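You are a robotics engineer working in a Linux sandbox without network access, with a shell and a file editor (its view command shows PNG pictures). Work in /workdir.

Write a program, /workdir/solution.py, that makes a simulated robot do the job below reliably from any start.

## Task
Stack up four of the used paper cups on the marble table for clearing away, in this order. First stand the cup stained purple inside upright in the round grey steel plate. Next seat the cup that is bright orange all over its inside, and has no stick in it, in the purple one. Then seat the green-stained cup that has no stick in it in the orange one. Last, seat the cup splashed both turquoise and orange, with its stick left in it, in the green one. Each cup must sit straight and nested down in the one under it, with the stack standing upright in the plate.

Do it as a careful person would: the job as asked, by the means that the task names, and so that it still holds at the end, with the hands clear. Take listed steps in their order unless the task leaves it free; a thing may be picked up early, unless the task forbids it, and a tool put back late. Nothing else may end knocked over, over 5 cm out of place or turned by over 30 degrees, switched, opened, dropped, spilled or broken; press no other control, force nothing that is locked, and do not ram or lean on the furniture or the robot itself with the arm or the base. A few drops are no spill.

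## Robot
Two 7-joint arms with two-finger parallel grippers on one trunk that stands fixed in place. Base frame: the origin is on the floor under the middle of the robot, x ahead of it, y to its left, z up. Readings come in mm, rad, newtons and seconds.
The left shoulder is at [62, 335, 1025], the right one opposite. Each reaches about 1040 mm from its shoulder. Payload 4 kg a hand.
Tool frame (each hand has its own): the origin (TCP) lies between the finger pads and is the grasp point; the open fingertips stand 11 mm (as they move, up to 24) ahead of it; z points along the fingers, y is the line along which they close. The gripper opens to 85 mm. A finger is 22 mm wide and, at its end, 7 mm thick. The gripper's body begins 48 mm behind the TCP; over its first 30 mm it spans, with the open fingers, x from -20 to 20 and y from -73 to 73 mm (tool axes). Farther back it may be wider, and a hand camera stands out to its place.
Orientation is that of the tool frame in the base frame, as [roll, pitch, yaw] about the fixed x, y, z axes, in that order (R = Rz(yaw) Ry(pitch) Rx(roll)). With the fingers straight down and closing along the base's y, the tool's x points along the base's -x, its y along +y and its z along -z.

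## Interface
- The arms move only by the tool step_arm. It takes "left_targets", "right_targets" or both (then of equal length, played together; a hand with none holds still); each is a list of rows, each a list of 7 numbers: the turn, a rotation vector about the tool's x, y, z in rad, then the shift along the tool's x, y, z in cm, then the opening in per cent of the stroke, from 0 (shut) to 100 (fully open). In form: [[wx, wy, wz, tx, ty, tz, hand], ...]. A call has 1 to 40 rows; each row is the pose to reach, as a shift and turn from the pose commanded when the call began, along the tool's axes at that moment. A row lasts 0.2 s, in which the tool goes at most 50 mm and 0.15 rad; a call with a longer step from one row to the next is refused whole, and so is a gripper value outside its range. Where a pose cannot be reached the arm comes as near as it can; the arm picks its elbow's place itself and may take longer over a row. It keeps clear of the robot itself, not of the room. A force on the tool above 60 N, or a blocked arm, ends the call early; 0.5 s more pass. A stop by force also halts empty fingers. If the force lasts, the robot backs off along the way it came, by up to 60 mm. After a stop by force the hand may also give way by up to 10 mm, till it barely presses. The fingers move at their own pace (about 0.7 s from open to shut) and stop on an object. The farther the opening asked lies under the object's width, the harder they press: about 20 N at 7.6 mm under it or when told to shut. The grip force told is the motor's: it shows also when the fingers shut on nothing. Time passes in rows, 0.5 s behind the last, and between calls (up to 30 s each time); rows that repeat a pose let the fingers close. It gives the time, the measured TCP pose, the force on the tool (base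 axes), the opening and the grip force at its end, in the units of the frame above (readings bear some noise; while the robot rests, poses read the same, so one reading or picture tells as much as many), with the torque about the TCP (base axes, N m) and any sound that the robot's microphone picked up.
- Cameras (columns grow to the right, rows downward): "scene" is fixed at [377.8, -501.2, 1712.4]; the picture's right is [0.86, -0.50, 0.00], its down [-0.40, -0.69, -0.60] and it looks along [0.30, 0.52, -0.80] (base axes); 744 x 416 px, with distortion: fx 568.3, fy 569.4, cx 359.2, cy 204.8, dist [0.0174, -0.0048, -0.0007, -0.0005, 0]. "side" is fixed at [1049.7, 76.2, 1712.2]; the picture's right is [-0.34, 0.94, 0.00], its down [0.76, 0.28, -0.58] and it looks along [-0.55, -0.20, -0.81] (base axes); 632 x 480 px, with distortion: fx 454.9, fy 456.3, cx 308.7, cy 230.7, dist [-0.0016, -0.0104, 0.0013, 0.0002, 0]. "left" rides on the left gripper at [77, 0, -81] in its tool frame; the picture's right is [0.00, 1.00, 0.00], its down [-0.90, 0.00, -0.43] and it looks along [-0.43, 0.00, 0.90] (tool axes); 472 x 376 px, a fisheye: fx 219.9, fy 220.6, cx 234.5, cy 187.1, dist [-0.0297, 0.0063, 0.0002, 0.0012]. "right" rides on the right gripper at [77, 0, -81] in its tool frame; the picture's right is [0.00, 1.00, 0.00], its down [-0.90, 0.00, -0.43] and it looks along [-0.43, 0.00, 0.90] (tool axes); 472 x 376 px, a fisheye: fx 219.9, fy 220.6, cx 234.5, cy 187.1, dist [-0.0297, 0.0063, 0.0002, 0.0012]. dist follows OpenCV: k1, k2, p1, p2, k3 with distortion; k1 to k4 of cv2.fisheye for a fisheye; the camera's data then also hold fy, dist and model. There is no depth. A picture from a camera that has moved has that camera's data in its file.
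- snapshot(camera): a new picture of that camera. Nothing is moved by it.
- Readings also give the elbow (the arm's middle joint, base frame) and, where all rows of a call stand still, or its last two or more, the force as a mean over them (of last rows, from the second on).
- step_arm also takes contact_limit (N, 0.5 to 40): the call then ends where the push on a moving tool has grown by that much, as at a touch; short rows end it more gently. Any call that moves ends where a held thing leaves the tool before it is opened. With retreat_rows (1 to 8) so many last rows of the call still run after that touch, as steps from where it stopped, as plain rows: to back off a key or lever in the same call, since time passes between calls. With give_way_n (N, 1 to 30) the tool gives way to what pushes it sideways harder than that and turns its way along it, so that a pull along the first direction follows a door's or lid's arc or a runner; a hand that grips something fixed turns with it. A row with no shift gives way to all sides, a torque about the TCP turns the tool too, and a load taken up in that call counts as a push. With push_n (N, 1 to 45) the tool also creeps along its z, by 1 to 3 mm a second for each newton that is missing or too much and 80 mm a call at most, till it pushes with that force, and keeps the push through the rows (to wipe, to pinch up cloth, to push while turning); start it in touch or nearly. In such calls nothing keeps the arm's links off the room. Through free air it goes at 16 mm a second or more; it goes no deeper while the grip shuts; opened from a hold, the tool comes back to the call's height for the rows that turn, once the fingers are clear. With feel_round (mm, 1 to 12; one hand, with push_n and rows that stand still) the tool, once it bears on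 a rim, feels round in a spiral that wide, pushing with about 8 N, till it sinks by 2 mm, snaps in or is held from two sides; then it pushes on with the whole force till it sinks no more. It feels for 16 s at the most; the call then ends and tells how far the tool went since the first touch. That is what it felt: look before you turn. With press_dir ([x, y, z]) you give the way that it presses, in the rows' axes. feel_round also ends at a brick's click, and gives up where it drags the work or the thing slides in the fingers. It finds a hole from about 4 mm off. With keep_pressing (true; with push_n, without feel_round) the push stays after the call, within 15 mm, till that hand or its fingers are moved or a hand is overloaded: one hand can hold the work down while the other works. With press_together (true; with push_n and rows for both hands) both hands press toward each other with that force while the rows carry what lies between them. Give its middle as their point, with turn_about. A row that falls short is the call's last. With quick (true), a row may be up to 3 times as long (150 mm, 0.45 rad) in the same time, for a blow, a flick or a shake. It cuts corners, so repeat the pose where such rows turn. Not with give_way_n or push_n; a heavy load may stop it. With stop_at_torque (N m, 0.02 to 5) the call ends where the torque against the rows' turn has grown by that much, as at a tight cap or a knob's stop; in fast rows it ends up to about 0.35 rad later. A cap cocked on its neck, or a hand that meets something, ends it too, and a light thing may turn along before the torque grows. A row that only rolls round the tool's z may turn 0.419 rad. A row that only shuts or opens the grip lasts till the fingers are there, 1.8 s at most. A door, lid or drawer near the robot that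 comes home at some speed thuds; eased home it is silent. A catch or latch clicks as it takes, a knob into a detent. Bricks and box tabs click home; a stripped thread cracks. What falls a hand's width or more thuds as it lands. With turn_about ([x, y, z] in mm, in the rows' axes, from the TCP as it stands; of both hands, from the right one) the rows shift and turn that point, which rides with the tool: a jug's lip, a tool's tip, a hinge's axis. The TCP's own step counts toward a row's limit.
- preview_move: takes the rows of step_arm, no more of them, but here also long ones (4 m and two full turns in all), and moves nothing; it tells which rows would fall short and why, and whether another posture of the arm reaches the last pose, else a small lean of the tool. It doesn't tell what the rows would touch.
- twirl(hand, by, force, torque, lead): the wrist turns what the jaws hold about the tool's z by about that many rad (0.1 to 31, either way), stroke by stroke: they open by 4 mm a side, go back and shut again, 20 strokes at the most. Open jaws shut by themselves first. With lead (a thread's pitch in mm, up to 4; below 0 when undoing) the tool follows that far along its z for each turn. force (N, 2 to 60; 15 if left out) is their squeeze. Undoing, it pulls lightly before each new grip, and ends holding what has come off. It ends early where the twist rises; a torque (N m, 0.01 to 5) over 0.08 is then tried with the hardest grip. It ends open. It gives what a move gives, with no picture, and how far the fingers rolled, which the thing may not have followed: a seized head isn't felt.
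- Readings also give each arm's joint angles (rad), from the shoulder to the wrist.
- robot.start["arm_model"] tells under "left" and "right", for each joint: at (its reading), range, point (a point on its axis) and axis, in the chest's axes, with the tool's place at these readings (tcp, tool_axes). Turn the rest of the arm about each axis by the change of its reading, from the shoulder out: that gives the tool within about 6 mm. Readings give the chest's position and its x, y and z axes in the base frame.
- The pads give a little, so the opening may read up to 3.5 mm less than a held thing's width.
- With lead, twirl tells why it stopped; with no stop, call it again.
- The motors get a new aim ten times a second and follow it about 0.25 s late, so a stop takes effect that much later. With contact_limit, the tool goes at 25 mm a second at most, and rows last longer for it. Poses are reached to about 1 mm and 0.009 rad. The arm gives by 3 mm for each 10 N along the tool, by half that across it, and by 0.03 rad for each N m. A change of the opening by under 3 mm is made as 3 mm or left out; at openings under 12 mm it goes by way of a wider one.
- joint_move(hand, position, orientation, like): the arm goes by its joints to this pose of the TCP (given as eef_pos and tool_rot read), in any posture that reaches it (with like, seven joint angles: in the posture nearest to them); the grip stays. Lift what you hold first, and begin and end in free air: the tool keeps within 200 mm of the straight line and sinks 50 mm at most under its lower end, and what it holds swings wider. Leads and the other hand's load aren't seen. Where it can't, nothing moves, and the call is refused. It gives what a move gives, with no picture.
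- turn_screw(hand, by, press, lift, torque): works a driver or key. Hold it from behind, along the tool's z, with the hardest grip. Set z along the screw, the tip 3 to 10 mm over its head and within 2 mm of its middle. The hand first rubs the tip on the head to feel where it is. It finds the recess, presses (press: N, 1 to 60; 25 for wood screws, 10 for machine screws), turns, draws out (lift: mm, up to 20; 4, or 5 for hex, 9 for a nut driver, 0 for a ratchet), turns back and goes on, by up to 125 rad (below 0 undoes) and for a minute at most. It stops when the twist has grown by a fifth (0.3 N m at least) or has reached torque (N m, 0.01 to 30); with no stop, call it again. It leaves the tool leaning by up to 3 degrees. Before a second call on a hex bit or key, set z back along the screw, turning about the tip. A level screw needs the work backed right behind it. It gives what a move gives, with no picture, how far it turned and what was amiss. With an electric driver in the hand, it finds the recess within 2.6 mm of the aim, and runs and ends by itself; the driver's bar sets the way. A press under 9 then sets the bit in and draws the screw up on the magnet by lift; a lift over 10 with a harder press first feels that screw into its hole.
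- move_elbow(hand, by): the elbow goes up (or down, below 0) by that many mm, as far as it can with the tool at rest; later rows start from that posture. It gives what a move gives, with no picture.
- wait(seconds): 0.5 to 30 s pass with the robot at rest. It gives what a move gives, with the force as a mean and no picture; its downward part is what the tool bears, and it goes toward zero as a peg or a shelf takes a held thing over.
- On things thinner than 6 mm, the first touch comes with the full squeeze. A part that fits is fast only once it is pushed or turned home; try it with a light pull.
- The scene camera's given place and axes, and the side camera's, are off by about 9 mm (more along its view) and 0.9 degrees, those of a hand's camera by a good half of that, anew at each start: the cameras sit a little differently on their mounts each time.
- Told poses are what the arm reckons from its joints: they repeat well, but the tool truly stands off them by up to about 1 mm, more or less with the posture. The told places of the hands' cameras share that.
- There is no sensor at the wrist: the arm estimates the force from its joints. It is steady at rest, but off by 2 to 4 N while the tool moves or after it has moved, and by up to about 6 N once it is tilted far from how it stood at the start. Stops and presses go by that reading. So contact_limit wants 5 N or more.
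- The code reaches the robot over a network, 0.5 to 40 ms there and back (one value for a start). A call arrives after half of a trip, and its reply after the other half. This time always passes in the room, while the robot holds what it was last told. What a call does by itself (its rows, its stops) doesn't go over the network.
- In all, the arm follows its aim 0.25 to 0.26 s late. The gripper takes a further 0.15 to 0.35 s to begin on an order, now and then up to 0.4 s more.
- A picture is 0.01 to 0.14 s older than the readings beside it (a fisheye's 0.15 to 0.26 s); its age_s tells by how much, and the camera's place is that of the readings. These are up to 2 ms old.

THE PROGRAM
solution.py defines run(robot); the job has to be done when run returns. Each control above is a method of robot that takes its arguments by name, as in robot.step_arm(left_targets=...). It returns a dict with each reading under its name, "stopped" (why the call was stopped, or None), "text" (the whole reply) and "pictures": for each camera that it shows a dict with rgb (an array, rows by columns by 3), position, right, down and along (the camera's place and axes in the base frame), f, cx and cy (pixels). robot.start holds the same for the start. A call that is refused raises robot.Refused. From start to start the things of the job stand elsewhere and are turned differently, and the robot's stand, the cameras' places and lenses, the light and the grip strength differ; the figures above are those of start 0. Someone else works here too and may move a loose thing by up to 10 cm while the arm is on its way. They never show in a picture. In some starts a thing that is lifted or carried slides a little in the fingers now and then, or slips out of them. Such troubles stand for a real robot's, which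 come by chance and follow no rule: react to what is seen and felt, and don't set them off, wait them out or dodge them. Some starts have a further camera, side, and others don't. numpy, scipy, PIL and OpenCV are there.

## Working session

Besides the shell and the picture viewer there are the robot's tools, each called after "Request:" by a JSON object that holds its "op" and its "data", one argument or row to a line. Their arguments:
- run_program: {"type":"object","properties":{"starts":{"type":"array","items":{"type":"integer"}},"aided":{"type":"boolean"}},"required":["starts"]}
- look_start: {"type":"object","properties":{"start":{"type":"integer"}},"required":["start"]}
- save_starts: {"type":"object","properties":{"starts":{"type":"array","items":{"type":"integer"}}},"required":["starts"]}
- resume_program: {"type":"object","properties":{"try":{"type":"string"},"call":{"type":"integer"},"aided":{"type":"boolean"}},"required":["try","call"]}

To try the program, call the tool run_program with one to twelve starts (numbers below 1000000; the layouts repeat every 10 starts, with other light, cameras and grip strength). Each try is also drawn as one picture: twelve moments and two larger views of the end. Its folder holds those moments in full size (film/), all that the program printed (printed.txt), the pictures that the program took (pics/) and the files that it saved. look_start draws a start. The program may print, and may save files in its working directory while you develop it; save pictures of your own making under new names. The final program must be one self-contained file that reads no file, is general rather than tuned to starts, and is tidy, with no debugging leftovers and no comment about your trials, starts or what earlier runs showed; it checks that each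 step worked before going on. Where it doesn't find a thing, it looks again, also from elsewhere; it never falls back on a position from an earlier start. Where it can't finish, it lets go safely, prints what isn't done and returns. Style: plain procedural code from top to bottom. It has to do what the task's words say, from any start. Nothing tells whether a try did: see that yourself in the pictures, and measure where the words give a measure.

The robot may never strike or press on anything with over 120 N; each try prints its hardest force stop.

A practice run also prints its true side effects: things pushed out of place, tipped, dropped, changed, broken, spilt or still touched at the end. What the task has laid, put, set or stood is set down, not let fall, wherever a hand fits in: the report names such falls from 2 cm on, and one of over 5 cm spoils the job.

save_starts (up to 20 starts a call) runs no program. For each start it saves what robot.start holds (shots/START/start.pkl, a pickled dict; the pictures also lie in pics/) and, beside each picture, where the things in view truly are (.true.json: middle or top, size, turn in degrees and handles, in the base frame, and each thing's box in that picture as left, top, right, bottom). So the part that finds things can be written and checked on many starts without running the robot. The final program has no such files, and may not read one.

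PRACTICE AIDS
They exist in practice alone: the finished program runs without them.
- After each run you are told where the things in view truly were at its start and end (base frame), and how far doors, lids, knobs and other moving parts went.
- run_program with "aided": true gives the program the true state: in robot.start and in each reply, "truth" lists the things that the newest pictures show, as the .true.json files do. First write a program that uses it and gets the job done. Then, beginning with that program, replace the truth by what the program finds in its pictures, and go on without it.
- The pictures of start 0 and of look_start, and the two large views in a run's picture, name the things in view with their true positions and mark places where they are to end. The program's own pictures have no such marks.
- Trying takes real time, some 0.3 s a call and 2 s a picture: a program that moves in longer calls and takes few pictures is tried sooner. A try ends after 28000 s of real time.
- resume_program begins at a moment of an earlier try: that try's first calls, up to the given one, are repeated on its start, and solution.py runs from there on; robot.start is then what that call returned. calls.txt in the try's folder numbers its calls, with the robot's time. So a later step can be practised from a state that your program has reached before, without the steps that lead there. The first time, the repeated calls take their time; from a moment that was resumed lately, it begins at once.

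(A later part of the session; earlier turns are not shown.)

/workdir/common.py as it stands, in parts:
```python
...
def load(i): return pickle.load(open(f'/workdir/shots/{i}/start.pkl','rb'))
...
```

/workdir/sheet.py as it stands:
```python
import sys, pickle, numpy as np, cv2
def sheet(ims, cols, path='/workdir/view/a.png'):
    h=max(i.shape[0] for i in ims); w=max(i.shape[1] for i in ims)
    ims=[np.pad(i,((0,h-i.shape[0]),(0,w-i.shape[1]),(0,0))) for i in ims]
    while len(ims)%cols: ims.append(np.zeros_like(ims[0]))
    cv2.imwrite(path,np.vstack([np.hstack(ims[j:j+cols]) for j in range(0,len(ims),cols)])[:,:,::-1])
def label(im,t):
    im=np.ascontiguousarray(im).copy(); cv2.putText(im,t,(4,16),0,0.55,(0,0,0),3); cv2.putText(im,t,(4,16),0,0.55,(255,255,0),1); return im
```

Request:
{"op": "run_program", "data": {
  "starts": [4,5,6,7,8,9,12,13],
  "aided": true
}}

```text
start 4: the program ran to its end; ended at 95 s after 85 calls; force stops 0; side effects: none; picture: runs/005_start4/film.png
truly, at the start (base frame, mm): purple-stained paper cup middle [743.0, -83.0, 892.0], turned -90.0 degrees; steel plate middle [712.0, 78.0, 860.0], turned -92.0 degrees; orange-stained paper cup middle [568.0, -264.0, 892.0], turned 13.0 degrees; mint-stained paper cup middle [644.0, -116.0, 892.0], turned -90.0 degrees; cup orange top [568.0, -264.0, 856.0], turned 13.0 degrees; two-tone paper cup middle [520.0, -40.0, 892.0], turned -90.0 degrees; cup front top [644.0, -116.0, 857.0], turned -90.0 degrees; mint-stained stirring stick middle [522.0, -55.0, 910.0], turned -60.0 degrees; scale tare button middle [644.0, 315.0, 869.0], slid to -0.0 (shut 0.0, open 2.0)
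truly, at the end (base frame, mm): purple-stained paper cup middle [714.0, 79.0, 895.0], turned -82.0 degrees; steel plate middle [712.0, 78.0, 860.0], turned -92.0 degrees; orange-stained paper cup middle [714.0, 79.0, 919.0], turned 43.0 degrees; cup purple top [714.0, 79.0, 859.0], turned -82.0 degrees; mint-stained paper cup middle [714.0, 79.0, 948.0], turned -70.0 degrees; cup orange top [714.0, 79.0, 884.0], turned 43.0 degrees; two-tone paper cup middle [714.0, 79.0, 975.0], turned -71.0 degrees; cup front top [714.0, 79.0, 913.0], turned -70.0 degrees; mint-stained stirring stick middle [720.0, 65.0, 993.0], turned -42.0 degrees; clear bottle cap middle [910.0, 78.0, 957.0], turned -90.0 degrees; peach-stained stirring stick middle [892.0, -13.0, 930.0], turned 78.0 degrees; clear bottle middle [910.0, 78.0, 906.0], turned -90.0 degrees; marbled stirring stick middle [791.0, -124.0, 906.0], turned 157.0 degrees; white-tipped stirring stick middle [804.0, -116.0, 896.0], turned 142.0 degrees; pink-stained paper cup middle [803.0, -124.0, 892.0], turned -90.0 degrees; peach-stained paper cup middle [912.0, -40.0, 892.0], turned -90.0 degrees
truly, parts that move: scale tare button slides from 0 (shut) to 2 (open) mm: -0 at the start, -0 to -0 on the way, -0 at the end
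72
carry 87.8 [713.4, 78.9, 1112.7] [3.14, -0.447, -0.377] F [0.6, -2.3, -0.3] op 68.8 16.0 None
       carry3 pur [713, 78, 895] t0 y-81 | ora [713, 79, 919] t1 y42 | min [713, 79, 947] t1 y-70 | two [715, 78, 1069] t0 y-72
lower 89.6 [712.9, 78.7, 1032.5] [-3.136, -0.454, -0.38] F [0.1, -1.3, 0.4] op 68.8 16.8 None
touch 91.9 [713.5, 80.0, 1017.7] [3.138, -0.45, -0.375] F [0.9, -0.7, 2.0] op 68.8 16.5 stopped in row 8 (left hand): the force on the tool changed by as much as was asked; the commanded pose now lies on the row's line, as far along as the tool got
       low3 pur [714, 79, 895] t1 y-82 | ora [714, 79, 919] t0 y42 | min [715, 79, 948] t0 y-70 | two [715, 79, 975] t0 y-72
open 93.4 [713.2, 79.5, 1017.7] [3.138, -0.45, -0.375] F [0.8, -1.0, 0.9] op 85.2 0.0 None
up 95.1 [713.2, 79.4, 1087.5] [-3.14, -0.446, -0.377] F [0.0, -1.0, -0.3] op 85.2 0.1 None
       up3 pur [714, 79, 895] t0 y-82 | ora [714, 79, 919] t0 y43 | min [714, 79, 948] t1 y-70 | two [714, 79, 975] t1 y-71

start 5: the program ran to its end; ended at 95 s after 85 calls; force stops 0; side effects: none; picture: runs/005_start5/film.png
truly, at the start (base frame, mm): purple-stained paper cup middle [743.0, -33.0, 892.0], turned -90.0 degrees; steel plate middle [687.0, 136.0, 860.0], turned -86.0 degrees; orange-stained paper cup middle [592.0, -229.0, 892.0], turned -87.0 degrees; cup purple top [743.0, -34.0, 856.0], turned -90.0 degrees; mint-stained paper cup middle [634.0, -87.0, 892.0], turned -124.0 degrees; cup orange top [592.0, -228.0, 856.0], turned -87.0 degrees; two-tone paper cup middle [520.0, 10.0, 892.0], turned -90.0 degrees; cup front top [634.0, -87.0, 857.0], turned -124.0 degrees; mint-stained stirring stick middle [522.0, -5.0, 910.0], turned -60.0 degrees
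truly, at the end (base frame, mm): purple-stained paper cup middle [691.0, 138.0, 895.0], turned -81.0 degrees; steel plate middle [687.0, 136.0, 860.0], turned -86.0 degrees; orange-stained paper cup middle [690.0, 138.0, 920.0], turned -62.0 degrees; cup purple top [691.0, 138.0, 859.0], turned -81.0 degrees; mint-stained paper cup middle [690.0, 139.0, 948.0], turned -107.0 degrees; cup orange top [690.0, 138.0, 885.0], turned -62.0 degrees; two-tone paper cup middle [690.0, 139.0, 974.0], turned -72.0 degrees; cup front top [691.0, 139.0, 914.0], turned -107.0 degrees; mint-stained stirring stick middle [696.0, 125.0, 992.0], turned -42.0 degrees; clear bottle cap middle [910.0, 128.0, 957.0], turned -90.0 degrees; peach-stained stirring stick middle [892.0, 37.0, 930.0], turned 78.0 degrees; clear bottle middle [910.0, 128.0, 906.0], turned -90.0 degrees; marbled stirring stick middle [791.0, -74.0, 906.0], turned 157.0 degrees; white-tipped stirring stick middle [804.0, -66.0, 896.0], turned 142.0 degrees; pink-stained paper cup middle [803.0, -74.0, 892.0], turned -90.0 degrees; scale tare button middle [644.0, 365.0, 869.0], slid to -0.0 (shut 0.0, open 2.0)
truly, parts that move: scale tare button slides from 0 (shut) to 2 (open) mm: -0 at the start, -0 to -0 on the way, -0 at the end
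.9, 1113.4] [3.141, -0.452, -0.304] F [-0.7, 1.5, -1.4] op 68.8 20.1 None
       carry3 pur [691, 138, 895] t0 y-80 | ora [690, 138, 919] t1 y-60 | min [690, 138, 947] t1 y-105 | two [690, 138, 1069] t0 y-72
lower 89.1 [689.8, 138.5, 1032.1] [3.141, -0.452, -0.312] F [-0.1, 2.4, -1.2] op 68.8 19.9 None
touch 91.4 [690.3, 138.3, 1018.3] [-3.14, -0.451, -0.312] F [0.1, 2.1, 0.6] op 68.8 20.4 stopped in row 8 (left hand): the force on the tool changed by as much as was asked; the commanded pose now lies on the row's line, as far along as the tool got
       low3 pur [691, 138, 895] t0 y-81 | ora [691, 138, 920] t0 y-62 | min [691, 138, 948] t1 y-106 | two [690, 139, 974] t0 y-72
open 92.9 [690.2, 138.2, 1018.0] [-3.14, -0.45, -0.304] F [0.3, 2.1, -0.5] op 85.1 0.1 None
up 94.7 [690.2, 138.1, 1088.1] [-3.138, -0.444, -0.312] F [-0.5, 1.4, 1.1] op 85.1 0.1 None
       up3 pur [691, 138, 895] t0 y-81 | ora [690, 138, 920] t1 y-62 | min [690, 139, 948] t1 y-107 | two [690, 139, 974] t1 y-72

start 6: the program ran to its end; ended at 97 s after 85 calls; force stops 0; side effects: none; picture: runs/005_start6/film.png
truly, at the start (base frame, mm): purple-stained paper cup middle [793.0, -33.0, 892.0], turned -90.0 degrees; steel plate middle [710.0, 173.0, 860.0], turned 163.0 degrees; orange-stained paper cup middle [627.0, -263.0, 892.0], turned -146.0 degrees; cup purple top [793.0, -34.0, 856.0], turned -90.0 degrees; mint-stained paper cup middle [635.0, -106.0, 892.0], turned -54.0 degrees; cup orange top [627.0, -263.0, 856.0], turned -146.0 degrees; two-tone paper cup middle [570.0, 10.0, 892.0], turned -90.0 degrees; cup front top [635.0, -106.0, 857.0], turned -54.0 degrees; mint-stained stirring stick middle [572.0, -5.0, 910.0], turned -60.0 degrees
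truly, at the end (base frame, mm): purple-stained paper cup middle [707.0, 175.0, 895.0], turned -90.0 degrees; steel plate middle [710.0, 173.0, 860.0], turned 163.0 degrees; orange-stained paper cup middle [707.0, 174.0, 920.0], turned -126.0 degrees; cup purple top [707.0, 174.0, 859.0], turned -90.0 degrees; mint-stained paper cup middle [708.0, 175.0, 950.0], turned -36.0 degrees; cup orange top [707.0, 174.0, 885.0], turned -126.0 degrees; two-tone paper cup middle [708.0, 175.0, 974.0], turned -73.0 degrees; cup front top [708.0, 175.0, 915.0], turned -36.0 degrees; mint-stained stirring stick middle [714.0, 162.0, 992.0], turned -42.0 degrees; clear bottle cap middle [960.0, 128.0, 957.0], turned -90.0 degrees; scale tare button middle [694.0, 365.0, 869.0], slid to -0.0 (shut 0.0, open 2.0); peach-stained stirring stick middle [942.0, 37.0, 930.0], turned 78.0 degrees; clear bottle middle [960.0, 128.0, 906.0], turned -90.0 degrees; scale middle [780.0, 420.0, 859.0], turned -90.0 degrees; marbled stirring stick middle [841.0, -74.0, 906.0], turned 157.0 degrees; white-tipped stirring stick middle [854.0, -66.0, 896.0], turned 142.0 degrees
truly, parts that move: scale tare button slides from 0 (shut) to 2 (open) mm: -0 at the start, -0 to -0 on the way, -0 at the end
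180.2, 1113.0] [3.14, -0.449, -0.242] F [0.6, 0.8, -0.9] op 68.0 12.6 None
       carry3 pur [710, 179, 895] t0 y-80 | ora [711, 179, 920] t0 y-116 | min [711, 180, 949] t0 y-26 | two [710, 179, 1069] t4 y-72
lower 92.0 [711.2, 179.7, 1033.8] [3.14, -0.449, -0.242] F [1.8, 0.7, -1.1] op 67.5 13.1 None
touch 94.5 [710.7, 179.9, 1017.2] [-3.141, -0.456, -0.244] F [2.1, 0.6, 0.0] op 67.5 12.4 stopped in row 8 (left hand): the force on the tool changed by as much as was asked; the commanded pose now lies on the row's line, as far along as the tool got
       low3 pur [708, 176, 896] t3 y-89 | ora [707, 176, 921] t3 y-126 | min [707, 178, 950] t3 y-36 | two [707, 180, 975] t3 y-72
open 95.4 [710.9, 180.1, 1017.4] [3.136, -0.443, -0.242] F [2.3, 1.4, 1.4] op 84.8 0.0 None
up 97.1 [710.4, 179.7, 1087.6] [-3.138, -0.449, -0.246] F [0.6, 1.8, -3.2] op 84.8 0.0 None
       up3 pur [707, 175, 895] t0 y-90 | ora [707, 174, 920] t0 y-126 | min [708, 175, 950] t0 y-36 | two [708, 175, 974] t1 y-73

start 7: the program ran to its end; ended at 98 s after 85 calls; force stops 0; side effects: none; picture: runs/005_start7/film.png
truly, at the start (base frame, mm): purple-stained paper cup middle [743.0, -33.0, 892.0], turned -90.0 degrees; steel plate middle [726.0, 197.0, 860.0], turned -124.0 degrees; orange-stained paper cup middle [668.0, -191.0, 892.0], turned 102.0 degrees; cup purple top [743.0, -34.0, 856.0], turned -90.0 degrees; mint-stained paper cup middle [625.0, -44.0, 892.0], turned -61.0 degrees; cup orange top [668.0, -191.0, 856.0], turned 102.0 degrees; two-tone paper cup middle [520.0, 10.0, 892.0], turned -90.0 degrees; cup front top [625.0, -44.0, 857.0], turned -61.0 degrees; mint-stained stirring stick middle [522.0, -5.0, 910.0], turned -60.0 degrees; scale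 tare button middle [644.0, 365.0, 869.0], slid to -0.0 (shut 0.0, open 2.0)
truly, at the end (base frame, mm): purple-stained paper cup middle [727.0, 195.0, 895.0], turned -72.0 degrees; steel plate middle [726.0, 197.0, 860.0], turned -124.0 degrees; orange-stained paper cup middle [727.0, 195.0, 920.0], turned 132.0 degrees; cup purple top [727.0, 195.0, 859.0], turned -72.0 degrees; mint-stained paper cup middle [728.0, 195.0, 949.0], turned -39.0 degrees; cup orange top [727.0, 195.0, 885.0], turned 132.0 degrees; two-tone paper cup middle [728.0, 195.0, 976.0], turned -66.0 degrees; cup front top [727.0, 195.0, 914.0], turned -39.0 degrees; mint-stained stirring stick middle [736.0, 182.0, 994.0], turned -36.0 degrees; clear bottle cap middle [910.0, 128.0, 957.0], turned -90.0 degrees; clear bottle middle [910.0, 128.0, 906.0], turned -90.0 degrees; peach-stained stirring stick middle [892.0, 37.0, 930.0], turned 78.0 degrees; scale tare button middle [644.0, 365.0, 869.0], slid to -0.0 (shut 0.0, open 2.0); scale middle [730.0, 420.0, 859.0], turned -90.0 degrees; marbled stirring stick middle [791.0, -74.0, 906.0], turned 157.0 degrees; white-tipped stirring stick middle [804.0, -66.0, 896.0], turned 142.0 degrees
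truly, parts that move: scale tare button slides from 0 (shut) to 2 (open) mm: -0 at the start, -0 to -0 on the way, -0 at the end
1113.1] [3.141, -0.449, -0.206] F [-0.6, -0.4, -1.5] op 68.8 18.9 None
       carry3 pur [728, 196, 895] t0 y-73 | ora [727, 195, 919] t0 y131 | min [728, 195, 948] t0 y-39 | two [728, 194, 1069] t0 y-67
lower 93.0 [728.7, 195.1, 1032.8] [3.14, -0.449, -0.206] F [-1.5, -0.9, 0.4] op 68.8 18.3 None
touch 95.3 [728.3, 194.2, 1019.7] [-3.136, -0.459, -0.209] F [0.2, -1.0, -0.4] op 68.8 18.9 stopped in row 8 (left hand): the force on the tool changed by as much as was asked; the commanded pose now lies on the row's line, as far along as the tool got
       low3 pur [728, 195, 895] t0 y-72 | ora [727, 195, 920] t0 y131 | min [728, 195, 949] t1 y-39 | two [729, 194, 976] t1 y-67
open 96.2 [728.2, 195.6, 1019.8] [3.136, -0.447, -0.199] F [-0.6, -1.0, 0.3] op 85.1 0.1 None
up 97.9 [727.9, 193.3, 1089.4] [-3.138, -0.445, -0.202] F [-0.4, -0.5, -0.4] op 85.1 0.1 None
       up3 pur [727, 195, 895] t0 y-72 | ora [727, 195, 920] t0 y132 | min [728, 195, 949] t1 y-39 | two [728, 195, 976] t1 y-66

start 8: the program ran to its end; ended at 95 s after 85 calls; force stops 0; side effects: none; picture: runs/005_start8/film.png
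truly, at the start (base frame, mm): purple-stained paper cup middle [793.0, 17.0, 892.0], turned -90.0 degrees; steel plate middle [738.0, 233.0, 860.0], turned 69.0 degrees; orange-stained paper cup middle [652.0, -163.0, 892.0], turned -50.0 degrees; cup purple top [793.0, 16.0, 856.0], turned -90.0 degrees; mint-stained paper cup middle [695.0, -16.0, 892.0], turned -90.0 degrees; cup orange top [652.0, -163.0, 856.0], turned -50.0 degrees; two-tone paper cup middle [570.0, 60.0, 892.0], turned -90.0 degrees; cup front top [694.0, -16.0, 857.0], turned -90.0 degrees; mint-stained stirring stick middle [572.0, 45.0, 910.0], turned -60.0 degrees
truly, at the end (base frame, mm): purple-stained paper cup middle [742.0, 239.0, 895.0], turned -71.0 degrees; steel plate middle [738.0, 233.0, 860.0], turned 69.0 degrees; orange-stained paper cup middle [742.0, 239.0, 918.0], turned -18.0 degrees; cup purple top [742.0, 239.0, 859.0], turned -71.0 degrees; mint-stained paper cup middle [741.0, 239.0, 946.0], turned -71.0 degrees; cup orange top [742.0, 239.0, 883.0], turned -18.0 degrees; two-tone paper cup middle [741.0, 238.0, 973.0], turned -70.0 degrees; cup front top [742.0, 241.0, 911.0], turned -71.0 degrees; mint-stained stirring stick middle [748.0, 224.0, 990.0], turned -46.0 degrees; clear bottle cap middle [960.0, 178.0, 957.0], turned -90.0 degrees; scale tare button middle [694.0, 415.0, 869.0], slid to -0.0 (shut 0.0, open 2.0); peach-stained stirring stick middle [942.0, 87.0, 930.0], turned 78.0 degrees; clear bottle middle [960.0, 178.0, 906.0], turned -90.0 degrees; scale middle [780.0, 470.0, 859.0], turned -90.0 degrees; marbled stirring stick middle [841.0, -24.0, 906.0], turned 157.0 degrees; white-tipped stirring stick middle [854.0, -16.0, 896.0],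 turned 142.0 degrees
truly, parts that move: scale tare button slides from 0 (shut) to 2 (open) mm: -0 at the start, -0 to -0 on the way, -0 at the end
 [743.4, 240.3, 1112.7] [3.142, -0.452, -0.15] F [0.3, 0.0, 0.8] op 68.9 19.8 None
       carry3 pur [744, 240, 895] t0 y-72 | ora [744, 240, 918] t1 y-18 | min [743, 240, 946] t2 y-71 | two [744, 241, 1068] t0 y-70
lower 89.8 [742.7, 239.7, 1030.6] [3.142, -0.45, -0.15] F [2.8, 0.9, 1.4] op 68.9 20.2 None
touch 92.1 [743.4, 240.7, 1017.0] [-3.137, -0.454, -0.152] F [-0.6, 0.2, 0.6] op 70.5 24.4 stopped in row 8 (left hand): the force on the tool changed by as much as was asked; the commanded pose now lies on the row's line, as far along as the tool got
       low3 pur [743, 240, 895] t2 y-72 | ora [744, 241, 919] t1 y-18 | min [744, 242, 946] t1 y-71 | two [744, 241, 973] t0 y-70
open 93.0 [742.9, 240.6, 1016.4] [3.14, -0.447, -0.148] F [0.2, 0.9, 0.6] op 85.3 0.1 None
up 94.7 [743.2, 240.9, 1087.2] [3.14, -0.447, -0.148] F [1.4, 0.2, 0.4] op 85.3 0.1 None
       up3 pur [742, 239, 895] t0 y-71 | ora [742, 239, 918] t1 y-18 | min [741, 239, 946] t2 y-71 | two [741, 238, 973] t2 y-70

start 9: the program ran to its end; ended at 110 s after 97 calls; force stops 0; side effects: none; picture: runs/005_start9/film.png
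truly, at the start (base frame, mm): purple-stained paper cup middle [793.0, 17.0, 892.0], turned -90.0 degrees; steel plate middle [778.0, 236.0, 860.0], turned -151.0 degrees; orange-stained paper cup middle [595.0, -217.0, 892.0], turned -123.0 degrees; cup purple top [793.0, 16.0, 856.0], turned -90.0 degrees; mint-stained paper cup middle [675.0, 7.0, 892.0], turned -154.0 degrees; cup orange top [595.0, -216.0, 856.0], turned -123.0 degrees; two-tone paper cup middle [570.0, 60.0, 892.0], turned -90.0 degrees; cup front top [675.0, 7.0, 857.0], turned -154.0 degrees; mint-stained stirring stick middle [572.0, 45.0, 910.0], turned -60.0 degrees
truly, at the end (base frame, mm): purple-stained paper cup middle [780.0, 237.0, 895.0], turned -77.0 degrees; steel plate middle [778.0, 236.0, 860.0], turned -151.0 degrees; orange-stained paper cup middle [780.0, 237.0, 916.0], turned -86.0 degrees; cup purple top [780.0, 237.0, 859.0], turned -77.0 degrees; mint-stained paper cup middle [779.0, 237.0, 944.0], turned -135.0 degrees; cup orange top [780.0, 237.0, 881.0], turned -86.0 degrees; two-tone paper cup middle [779.0, 238.0, 970.0], turned -68.0 degrees; cup front top [780.0, 237.0, 909.0], turned -135.0 degrees; mint-stained stirring stick middle [786.0, 225.0, 989.0], turned -37.0 degrees; clear bottle cap middle [960.0, 178.0, 957.0], turned -90.0 degrees; peach-stained stirring stick middle [942.0, 87.0, 930.0], turned 78.0 degrees; clear bottle middle [960.0, 178.0, 906.0], turned -90.0 degrees; scale tare button middle [694.0, 415.0, 869.0], slid to -0.0 (shut 0.0, open 2.0); scale middle [780.0, 470.0, 859.0], turned -90.0 degrees; marbled stirring stick middle [841.0, -24.0, 906.0], turned 157.0 degrees; white-tipped stirring stick middle [854.0, -16.0, 896.0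], turned 142.0 degrees
truly, parts that move: scale tare button slides from 0 (shut) to 2 (open) mm: -0 at the start, -0 to -0 on the way, -0 at the end
] [3.14, -0.45, -0.14] F [-0.9, -1.3, -1.6] op 68.8 18.0 None
       carry3 pur [779, 236, 895] t0 y-76 | ora [779, 235, 916] t0 y-85 | min [778, 235, 943] t1 y-133 | two [779, 236, 1071] t0 y-69
lower 104.3 [778.3, 234.8, 1027.2] [-3.136, -0.452, -0.136] F [-0.9, -0.7, -1.1] op 68.8 17.4 None
touch 106.7 [778.2, 236.3, 1013.9] [3.136, -0.449, -0.139] F [-0.6, -0.4, -0.2] op 68.5 17.4 stopped in row 8 (left hand): the force on the tool changed by as much as was asked; the commanded pose now lies on the row's line, as far along as the tool got
       low3 pur [780, 237, 895] t0 y-78 | ora [780, 236, 916] t0 y-86 | min [779, 237, 944] t1 y-135 | two [779, 237, 970] t0 y-69
open 108.2 [778.1, 235.8, 1013.6] [-3.136, -0.45, -0.134] F [-1.0, -0.7, -0.8] op 85.1 0.1 None
up 109.9 [777.9, 236.3, 1084.1] [3.136, -0.452, -0.14] F [-1.2, -0.9, -2.9] op 85.1 0.0 None
       up3 pur [780, 237, 895] t0 y-77 | ora [780, 237, 916] t0 y-86 | min [779, 237, 944] t1 y-135 | two [779, 238, 970] t1 y-68

start 12: the program ran to its end; ended at 107 s after 97 calls; force stops 0; side effects: cup purple broken; cup orange broken; cup front broken; picture: runs/005_start12/film.png
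truly, at the start (base frame, mm): purple-stained paper cup middle [693.0, 17.0, 892.0], turned -90.0 degrees; steel plate middle [552.0, 270.0, 860.0], turned -9.0 degrees; orange-stained paper cup middle [516.0, -130.0, 892.0], turned 51.0 degrees; cup purple top [693.0, 16.0, 856.0], turned -90.0 degrees; mint-stained paper cup middle [595.0, -16.0, 892.0], turned -90.0 degrees; cup orange top [516.0, -130.0, 856.0], turned 51.0 degrees; two-tone paper cup middle [470.0, 60.0, 892.0], turned -90.0 degrees; cup front top [594.0, -16.0, 857.0], turned -90.0 degrees; mint-stained stirring stick middle [472.0, 45.0, 910.0], turned -60.0 degrees; scale tare button middle [594.0, 415.0, 869.0], slid to -0.0 (shut 0.0, open 2.0); marbled stirring stick middle [741.0, -24.0, 906.0], turned 157.0 degrees; white-tipped stirring stick middle [754.0, -16.0, 896.0], turned 142.0 degrees
truly, at the end (base frame, mm): purple-stained paper cup middle [551.0, 265.0, 895.0], turned -73.0 degrees; steel plate middle [552.0, 270.0, 860.0], turned -9.0 degrees; orange-stained paper cup middle [550.0, 265.0, 915.0], turned 89.0 degrees; cup purple top [551.0, 265.0, 859.0], turned -73.0 degrees; mint-stained paper cup middle [551.0, 265.0, 943.0], turned -65.0 degrees; cup orange top [551.0, 265.0, 880.0], turned 89.0 degrees; two-tone paper cup middle [551.0, 265.0, 970.0], turned -64.0 degrees; cup front top [550.0, 265.0, 909.0], turned -65.0 degrees; mint-stained stirring stick middle [559.0, 252.0, 988.0], turned -34.0 degrees; scale tare button middle [594.0, 415.0, 869.0], slid to -0.0 (shut 0.0, open 2.0); scale middle [680.0, 470.0, 859.0], turned -90.0 degrees; clear bottle cap middle [860.0, 178.0, 957.0], turned -90.0 degrees; clear bottle middle [860.0, 178.0, 906.0],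 turned -90.0 degrees; peach-stained stirring stick middle [842.0, 87.0, 930.0], turned 78.0 degrees; marbled stirring stick middle [741.0, -24.0, 906.0], turned 157.0 degrees; white-tipped stirring stick middle [754.0, -16.0, 896.0], turned 143.0 degrees
truly, parts that move: scale tare button slides from 0 (shut) to 2 (open) mm: -0 at the start, -0 to -0 on the way, -0 at the end
, 265.5, 1113.4] [-3.141, -0.457, -0.136] F [0.7, 0.1, 0.2] op 66.7 20.7 None
       carry3 pur [551, 267, 895] t0 y-73 | ora [551, 267, 914] t0 y88 | min [551, 266, 942] t0 y-65 | two [552, 265, 1068] t0 y-64
lower 101.9 [549.8, 265.4, 1026.9] [3.14, -0.449, -0.127] F [-0.2, -0.6, 1.4] op 66.7 20.7 None
touch 104.0 [551.6, 265.8, 1014.8] [-3.142, -0.452, -0.127] F [0.7, 0.6, 3.1] op 66.7 20.6 stopped in row 7 (left hand): the force on the tool changed by as much as was asked; the commanded pose now lies on the row's line, as far along as the tool got
       low3 pur [551, 265, 895] t0 y-72 | ora [551, 265, 915] t0 y89 | min [551, 265, 943] t0 y-65 | two [551, 265, 970] t0 y-64
open 105.0 [551.4, 265.9, 1014.6] [3.141, -0.452, -0.136] F [2.0, 0.6, 0.9] op 85.0 0.1 None
up 106.7 [551.3, 266.3, 1084.8] [3.138, -0.447, -0.134] F [0.8, 0.3, 0.6] op 85.0 0.1 None
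       up3 pur [551, 265, 895] t0 y-73 | ora [550, 265, 915] t0 y89 | min [551, 265, 943] t0 y-65 | two [551, 265, 970] t0 y-64

start 13: the program ran to its end; ended at 100 s after 89 calls; force stops 0; side effects: none; picture: runs/005_start13/film.png
truly, at the start (base frame, mm): purple-stained paper cup middle [743.0, 17.0, 892.0], turned -90.0 degrees; steel plate middle [528.0, 226.0, 860.0], turned 157.0 degrees; orange-stained paper cup middle [587.0, -245.0, 892.0], turned 164.0 degrees; cup purple top [743.0, 16.0, 856.0], turned -90.0 degrees; mint-stained paper cup middle [623.0, -47.0, 892.0], turned -1.0 degrees; cup orange top [587.0, -245.0, 856.0], turned 164.0 degrees; two-tone paper cup middle [520.0, 60.0, 892.0], turned -90.0 degrees; cup front top [623.0, -47.0, 857.0], turned -1.0 degrees; mint-stained stirring stick middle [522.0, 45.0, 910.0], turned -60.0 degrees; scale tare button middle [644.0, 415.0, 869.0], slid to -0.0 (shut 0.0, open 2.0); cream-stained stirring stick middle [759.0, -115.0, 903.0], turned 179.0 degrees
truly, at the end (base frame, mm): purple-stained paper cup middle [530.0, 226.0, 895.0], turned -77.0 degrees; steel plate middle [528.0, 226.0, 860.0], turned 157.0 degrees; orange-stained paper cup middle [529.0, 226.0, 918.0], turned -163.0 degrees; cup purple top [530.0, 225.0, 859.0], turned -77.0 degrees; mint-stained paper cup middle [530.0, 226.0, 946.0], turned 15.0 degrees; cup orange top [530.0, 226.0, 883.0], turned -163.0 degrees; two-tone paper cup middle [530.0, 226.0, 972.0], turned -72.0 degrees; cup front top [530.0, 226.0, 912.0], turned 15.0 degrees; mint-stained stirring stick middle [536.0, 212.0, 991.0], turned -42.0 degrees; scale tare button middle [644.0, 415.0, 869.0], slid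 to -0.0 (shut 0.0, open 2.0); scale middle [730.0, 470.0, 859.0], turned -90.0 degrees; clear bottle cap middle [910.0, 178.0, 957.0], turned -90.0 degrees; marbled stirring stick middle [791.0, -24.0, 906.0], turned 157.0 degrees; white-tipped stirring stick middle [804.0, -16.0, 896.0], turned 142.0 degrees; peach-stained stirring stick middle [892.0, 87.0, 930.0], turned 78.0 degrees; pink-stained paper cup middle [803.0, -24.0, 892.0], turned -90.0 degrees
truly, parts that move: scale tare button slides from 0 (shut) to 2 (open) mm: -0 at the start, -0 to -0 on the way, -0 at the end
225.7, 1112.4] [-3.141, -0.45, -0.227] F [0.4, -1.3, 0.4] op 68.2 18.8 None
       carry3 pur [529, 226, 895] t0 y-77 | ora [529, 226, 918] t0 y-163 | min [530, 226, 945] t0 y15 | two [530, 226, 1068] t0 y-72
lower 95.1 [530.2, 226.0, 1030.0] [3.138, -0.452, -0.227] F [-0.6, -0.1, 0.6] op 68.2 19.3 None
touch 97.2 [530.6, 226.0, 1016.5] [3.138, -0.45, -0.236] F [0.1, -2.2, 1.3] op 68.6 19.3 stopped in row 8 (left hand): the force on the tool changed by as much as was asked; the commanded pose now lies on the row's line, as far along as the tool got
       low3 pur [530, 226, 895] t1 y-77 | ora [530, 226, 918] t0 y-163 | min [530, 227, 946] t0 y15 | two [531, 226, 972] t0 y-73
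open 98.1 [530.5, 226.0, 1016.5] [-3.138, -0.456, -0.229] F [1.1, -1.9, 0.9] op 85.0 0.2 None
up 99.8 [530.5, 225.5, 1086.8] [-3.14, -0.447, -0.229] F [0.3, -1.9, 1.7] op 85.0 0.1 None
       up3 pur [530, 226, 895] t0 y-77 | ora [529, 226, 918] t0 y-163 | min [530, 226, 946] t0 y15 | two [530, 226, 972] t0 y-72
```

```bash
cd /workdir; grep -A1 EVENT runs/004_*/printed.txt | cut -c1-220
```

```text
grep: runs/004_*/printed.txt: No such file or directory
```

```bash
cd /workdir; grep -A1 EVENT runs/005_*/printed.txt | cut -c1-200 | grep -v "^--" | cut -c1-190; for s in 4 5 6 7 8 9 12 13; do echo -n "$s: "; grep -E "^(close|touch|lift|carry)" runs/005_start$s/printed.txt | awk '{for(i=1;i<=NF;i++) if($i=="op") printf "%s %s/%s  ", substr($1,1,2), $(i+1), $(i+2)}'; echo; done
```

```text
runs/005_start12/printed.txt:EVENT lost mint-stained paper cup g: 85.0
runs/005_start12/printed.txt-right_grasp_force: 0.0
runs/005_start13/printed.txt:EVENT moved mint-stained paper cup [623. -47. 935.] [665.0, 5.0, 892.0]
runs/005_start13/printed.txt-above 61.2 [665.0, 5.6, 1004.6] [3.137, -0.448, -0.502] F [-1.9, -2.0, 0.2] op 85.0 0.0 None
runs/005_start13/printed.txt:EVENT moved mint-stained paper cup [665.   5. 935.] [682.0, 27.0, 892.0]
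runs/005_start13/printed.txt-above 62.6 [682.3, 26.3, 1004.7] [-3.138, -0.454, -0.462] F [-0.2, -1.7, 2.6] op 85.0 0.0 None
runs/005_start9/printed.txt:EVENT lost mint-stained paper cup 85.1
runs/005_start9/printed.txt-right_grasp_force: 0.1
4: cl 70.7/23.8  li 68.8/17.7  ca 68.8/16.8  to 69.1/17.1  cl 69.8/22.5  li 68.5/16.9  ca 68.5/17.1  to 68.5/17.3  cl 71.9/20.8  li 69.8/21.9  ca 69.8/22.3  to 69.8/22.0  cl 68.8/13.5  li 68.8/16.9  ca 68.8/16.0  to 68.8/16.5  
5: cl 68.4/19.7  li 68.0/17.0  ca 68.0/17.3  to 68.0/17.5  cl 69.1/23.0  li 68.4/20.0  ca 68.4/20.2  to 68.4/20.2  cl 70.4/23.6  li 69.1/24.5  ca 69.1/24.6  to 69.1/24.0  cl 68.8/20.6  li 68.8/20.6  ca 68.8/20.1  to 68.8/20.4  
6: cl 70.4/14.0  li 68.0/13.6  ca 68.0/13.7  to 68.5/14.1  cl 70.1/21.0  li 68.8/19.0  ca 68.8/18.2  to 68.8/18.5  cl 73.3/19.4  li 72.8/19.2  ca 72.8/18.5  to 72.8/17.9  cl 69.1/10.9  li 68.0/12.7  ca 68.0/12.6  to 67.5/12.4  
7: cl 70.4/24.4  li 69.1/21.4  ca 69.1/21.6  to 69.1/22.1  cl 70.7/16.9  li 69.1/21.7  ca 69.1/21.4  to 69.1/22.3  cl 71.0/22.3  li 68.5/15.2  ca 68.5/15.4  to 68.5/16.1  cl 68.8/18.9  li 68.8/19.2  ca 68.8/18.9  to 68.8/18.9  
8: cl 69.9/20.3  li 69.9/20.2  ca 69.9/19.1  to 69.9/19.9  cl 69.2/17.8  li 68.9/18.1  ca 68.9/18.2  to 68.9/17.7  cl 70.7/21.4  li 69.2/18.7  ca 69.2/19.1  to 69.2/18.9  cl 68.9/19.9  li 68.9/19.4  ca 68.9/19.8  to 70.5/24.4  
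9: cl 70.1/25.0  li 69.6/19.4  ca 69.1/18.2  to 69.1/17.8  cl 69.1/22.6  li 68.5/18.8  ca 68.5/18.3  to 68.5/19.3  cl 63.2/0.0  li 63.2/0.1  cl 70.4/19.0  li 68.8/20.1  ca 68.8/19.4  to 68.8/19.7  cl 68.8/18.1  li 68.8/17.4  ca 68.8/18.0  to 68.5/17.4  
12: cl 66.3/28.9  li 65.9/15.0  ca 65.9/14.5  to 65.9/14.6  cl 65.1/20.3  li 65.5/12.0  ca 65.5/11.4  to 65.5/12.1  cl 63.2/0.1  li 63.2/0.0  cl 69.8/22.5  li 66.7/15.8  ca 66.7/15.5  to 66.7/15.8  cl 66.7/22.7  li 66.7/20.8  ca 66.7/20.7  to 66.7/20.6  
13: cl 70.6/12.8  li 69.4/18.5  ca 69.4/18.7  to 69.4/19.2  cl 71.4/13.6  li 69.4/17.6  ca 69.4/17.8  to 69.4/17.5  cl 71.8/20.8  li 70.6/17.5  ca 70.6/17.6  to 70.6/17.0  cl 69.0/10.8  li 68.2/18.7  ca 68.2/18.8  to 68.6/19.3  
```

```bash
cd /workdir; python3 -c "
from sheet import *
L=pickle.load(open('runs/005_start12/log.pkl','rb'))
want=['down0','held0','up0','down1','held1','up1','held2','up2']
sheet([label(cv2.resize(e[2]['pictures']['left']['rgb'][150:350,136:336],None,fx=1.7,fy=1.7,interpolation=cv2.INTER_CUBIC),e[0]) for e in L if e[1]=='left' and e[0] in want][:8],4)
"; grep -i -E "sound|crack|heard" -r runs/005_start12/printed.txt | head -3 | cut -c1-300
```

```text
(no output)
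```

View /workdir/view/a.png

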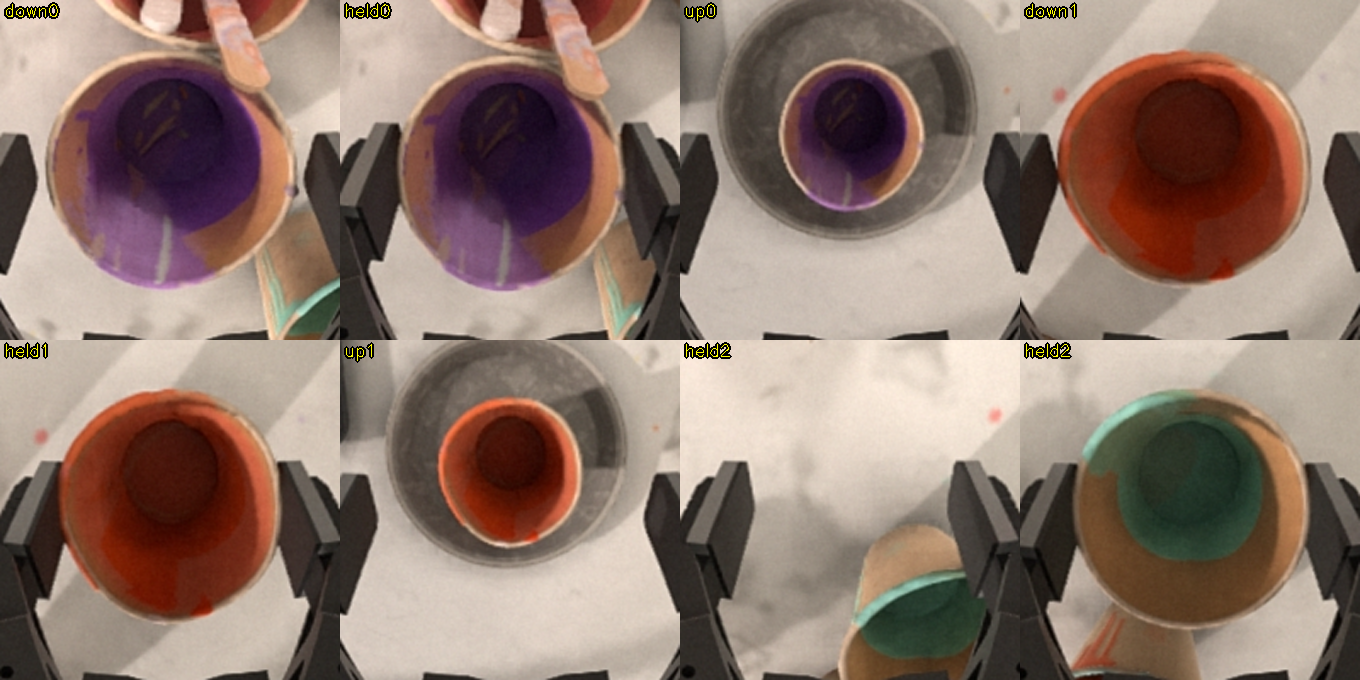

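```bash
cd /workdir; cat > logs.py <<'EOF'
import pickle, glob, numpy as np
NAMES = ['purple-stained paper cup', 'orange-stained paper cup', 'mint-stained paper cup', 'two-tone paper cup']
def entries(run):
    return pickle.load(open(run+'/log.pkl','rb'))
EOF
python3 -c "
from logs import *
for s in (9,12,13):
    for e in entries(f'runs/005_start{s}'):
        if e[1]=='left' and e[0] in ('up1','above2','down2','held2','lift2'):
            print(s,e[0],e[3]['time_s'],e[3]['left_eef_pos'],e[4][NAMES[2]]['centre'],e[4][NAMES[2]]['yaw'])
            if e[0]=='lift2': break
from scipy.spatial.transform import Rotation as Rot
for e in entries('runs/005_start4')[:9]:
    if e[1]=='left':
        p=e[2]['pictures']['left']; s=e[3]; T=np.array(s['left_eef_pos']); R=Rot.from_euler('xyz',s['left_tool_rot']).as_matrix()
        print(e[0],np.round(R.T@(p['position']-T),1),np.round(R.T@p['along'],3),p['age_s'],e[2]['text'][:100], e[2]['taken'])
"
```

```text
9 up1 56.0 [776.5, 232.4, 1030.3] [675.0, 7.0, 892.0] -154.0
9 above2 58.8 [675.7, 6.4, 1005.6] [675.0, 7.0, 892.0] -154.0
9 down2 60.7 [675.3, 7.3, 935.4] [766.0, -22.0, 892.0] -152.0
9 held2 62.1 [675.3, 7.4, 935.4] [766.0, -22.0, 892.0] -152.0
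9 lift2 64.7 [674.5, 8.0, 1087.6] [766.0, -22.0, 892.0] -152.0
12 up1 55.0 [551.5, 269.5, 1030.3] [595.0, -16.0, 892.0] -90.0
12 above2 58.0 [595.0, -16.6, 1003.6] [595.0, -16.0, 892.0] -90.0
12 down2 60.0 [595.6, -16.1, 935.8] [531.0, -16.0, 892.0] -94.0
12 held2 61.0 [594.4, -16.6, 934.8] [531.0, -16.0, 892.0] -94.0
12 lift2 63.6 [595.8, -15.1, 1087.3] [531.0, -16.0, 892.0] -94.0
13 up1 56.7 [529.4, 226.3, 1032.5] [623.0, -47.0, 892.0] -1.0
13 above2 59.7 [622.1, -47.8, 1003.7] [665.0, 5.0, 892.0] 1.0
13 above2 61.2 [665.0, 5.6, 1004.6] [682.0, 27.0, 892.0] 2.0
13 above2 62.6 [682.3, 26.3, 1004.7] [682.0, 27.0, 892.0] 2.0
13 down2 64.6 [681.5, 27.0, 935.3] [682.0, 27.0, 892.0] 2.0
13 held2 66.0 [681.3, 26.7, 936.4] [683.0, 27.0, 892.0] 1.0
13 lift2 68.6 [683.4, 27.1, 1087.0] [685.0, 27.0, 1042.0] 1.0
over [ 76.3   0.9 -82.2] [-0.431  0.001  0.903] 0.185 taken 
above0 [ 76.8   0.6 -82.4] [-0.431  0.001  0.902] 0.194 taken 
down0 [ 76.8   0.7 -82.3] [-0.431  0.001  0.902] 0.206 taken 
held0 [ 76.6   0.6 -82.3] [-0.43   0.001  0.903] 0.189 taken 
lift0 [ 76.5   0.9 -82. ] [-0.431  0.     0.902] 0.196 taken 
before0 [ 76.9   0.8 -82.5] [-0.429 -0.     0.903] 0.205 taken 
```

```bash
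cd /workdir; python3 -c "
from sheet import *
from logs import *
ims=[]
for s in (5,12):
    e=[e for e in entries(f'runs/005_start{s}') if e[1]=='left' and e[0]=='above1'][0]
    im=e[2]['pictures']['left']['rgb'][205:376,30:442]
    im=(255*(im/255.)**0.5).astype(np.uint8)
    im=cv2.resize(im,None,fx=4,fy=4,interpolation=cv2.INTER_CUBIC)
    for u in range(40,442,20):
        cv2.putText(im,str(u),((u-30)*4-10,12),0,0.4,(255,0,0),1)
        for v in range(220,376,20): cv2.circle(im,((u-30)*4+2,(v-205)*4+2),1,(255,0,0),-1)
    for v in range(220,376,20): cv2.putText(im,str(v),(0,(v-205)*4+5),0,0.4,(255,0,0),1)
    ims.append(im)
sheet(ims,1)
"
```

```text
(no output)
```

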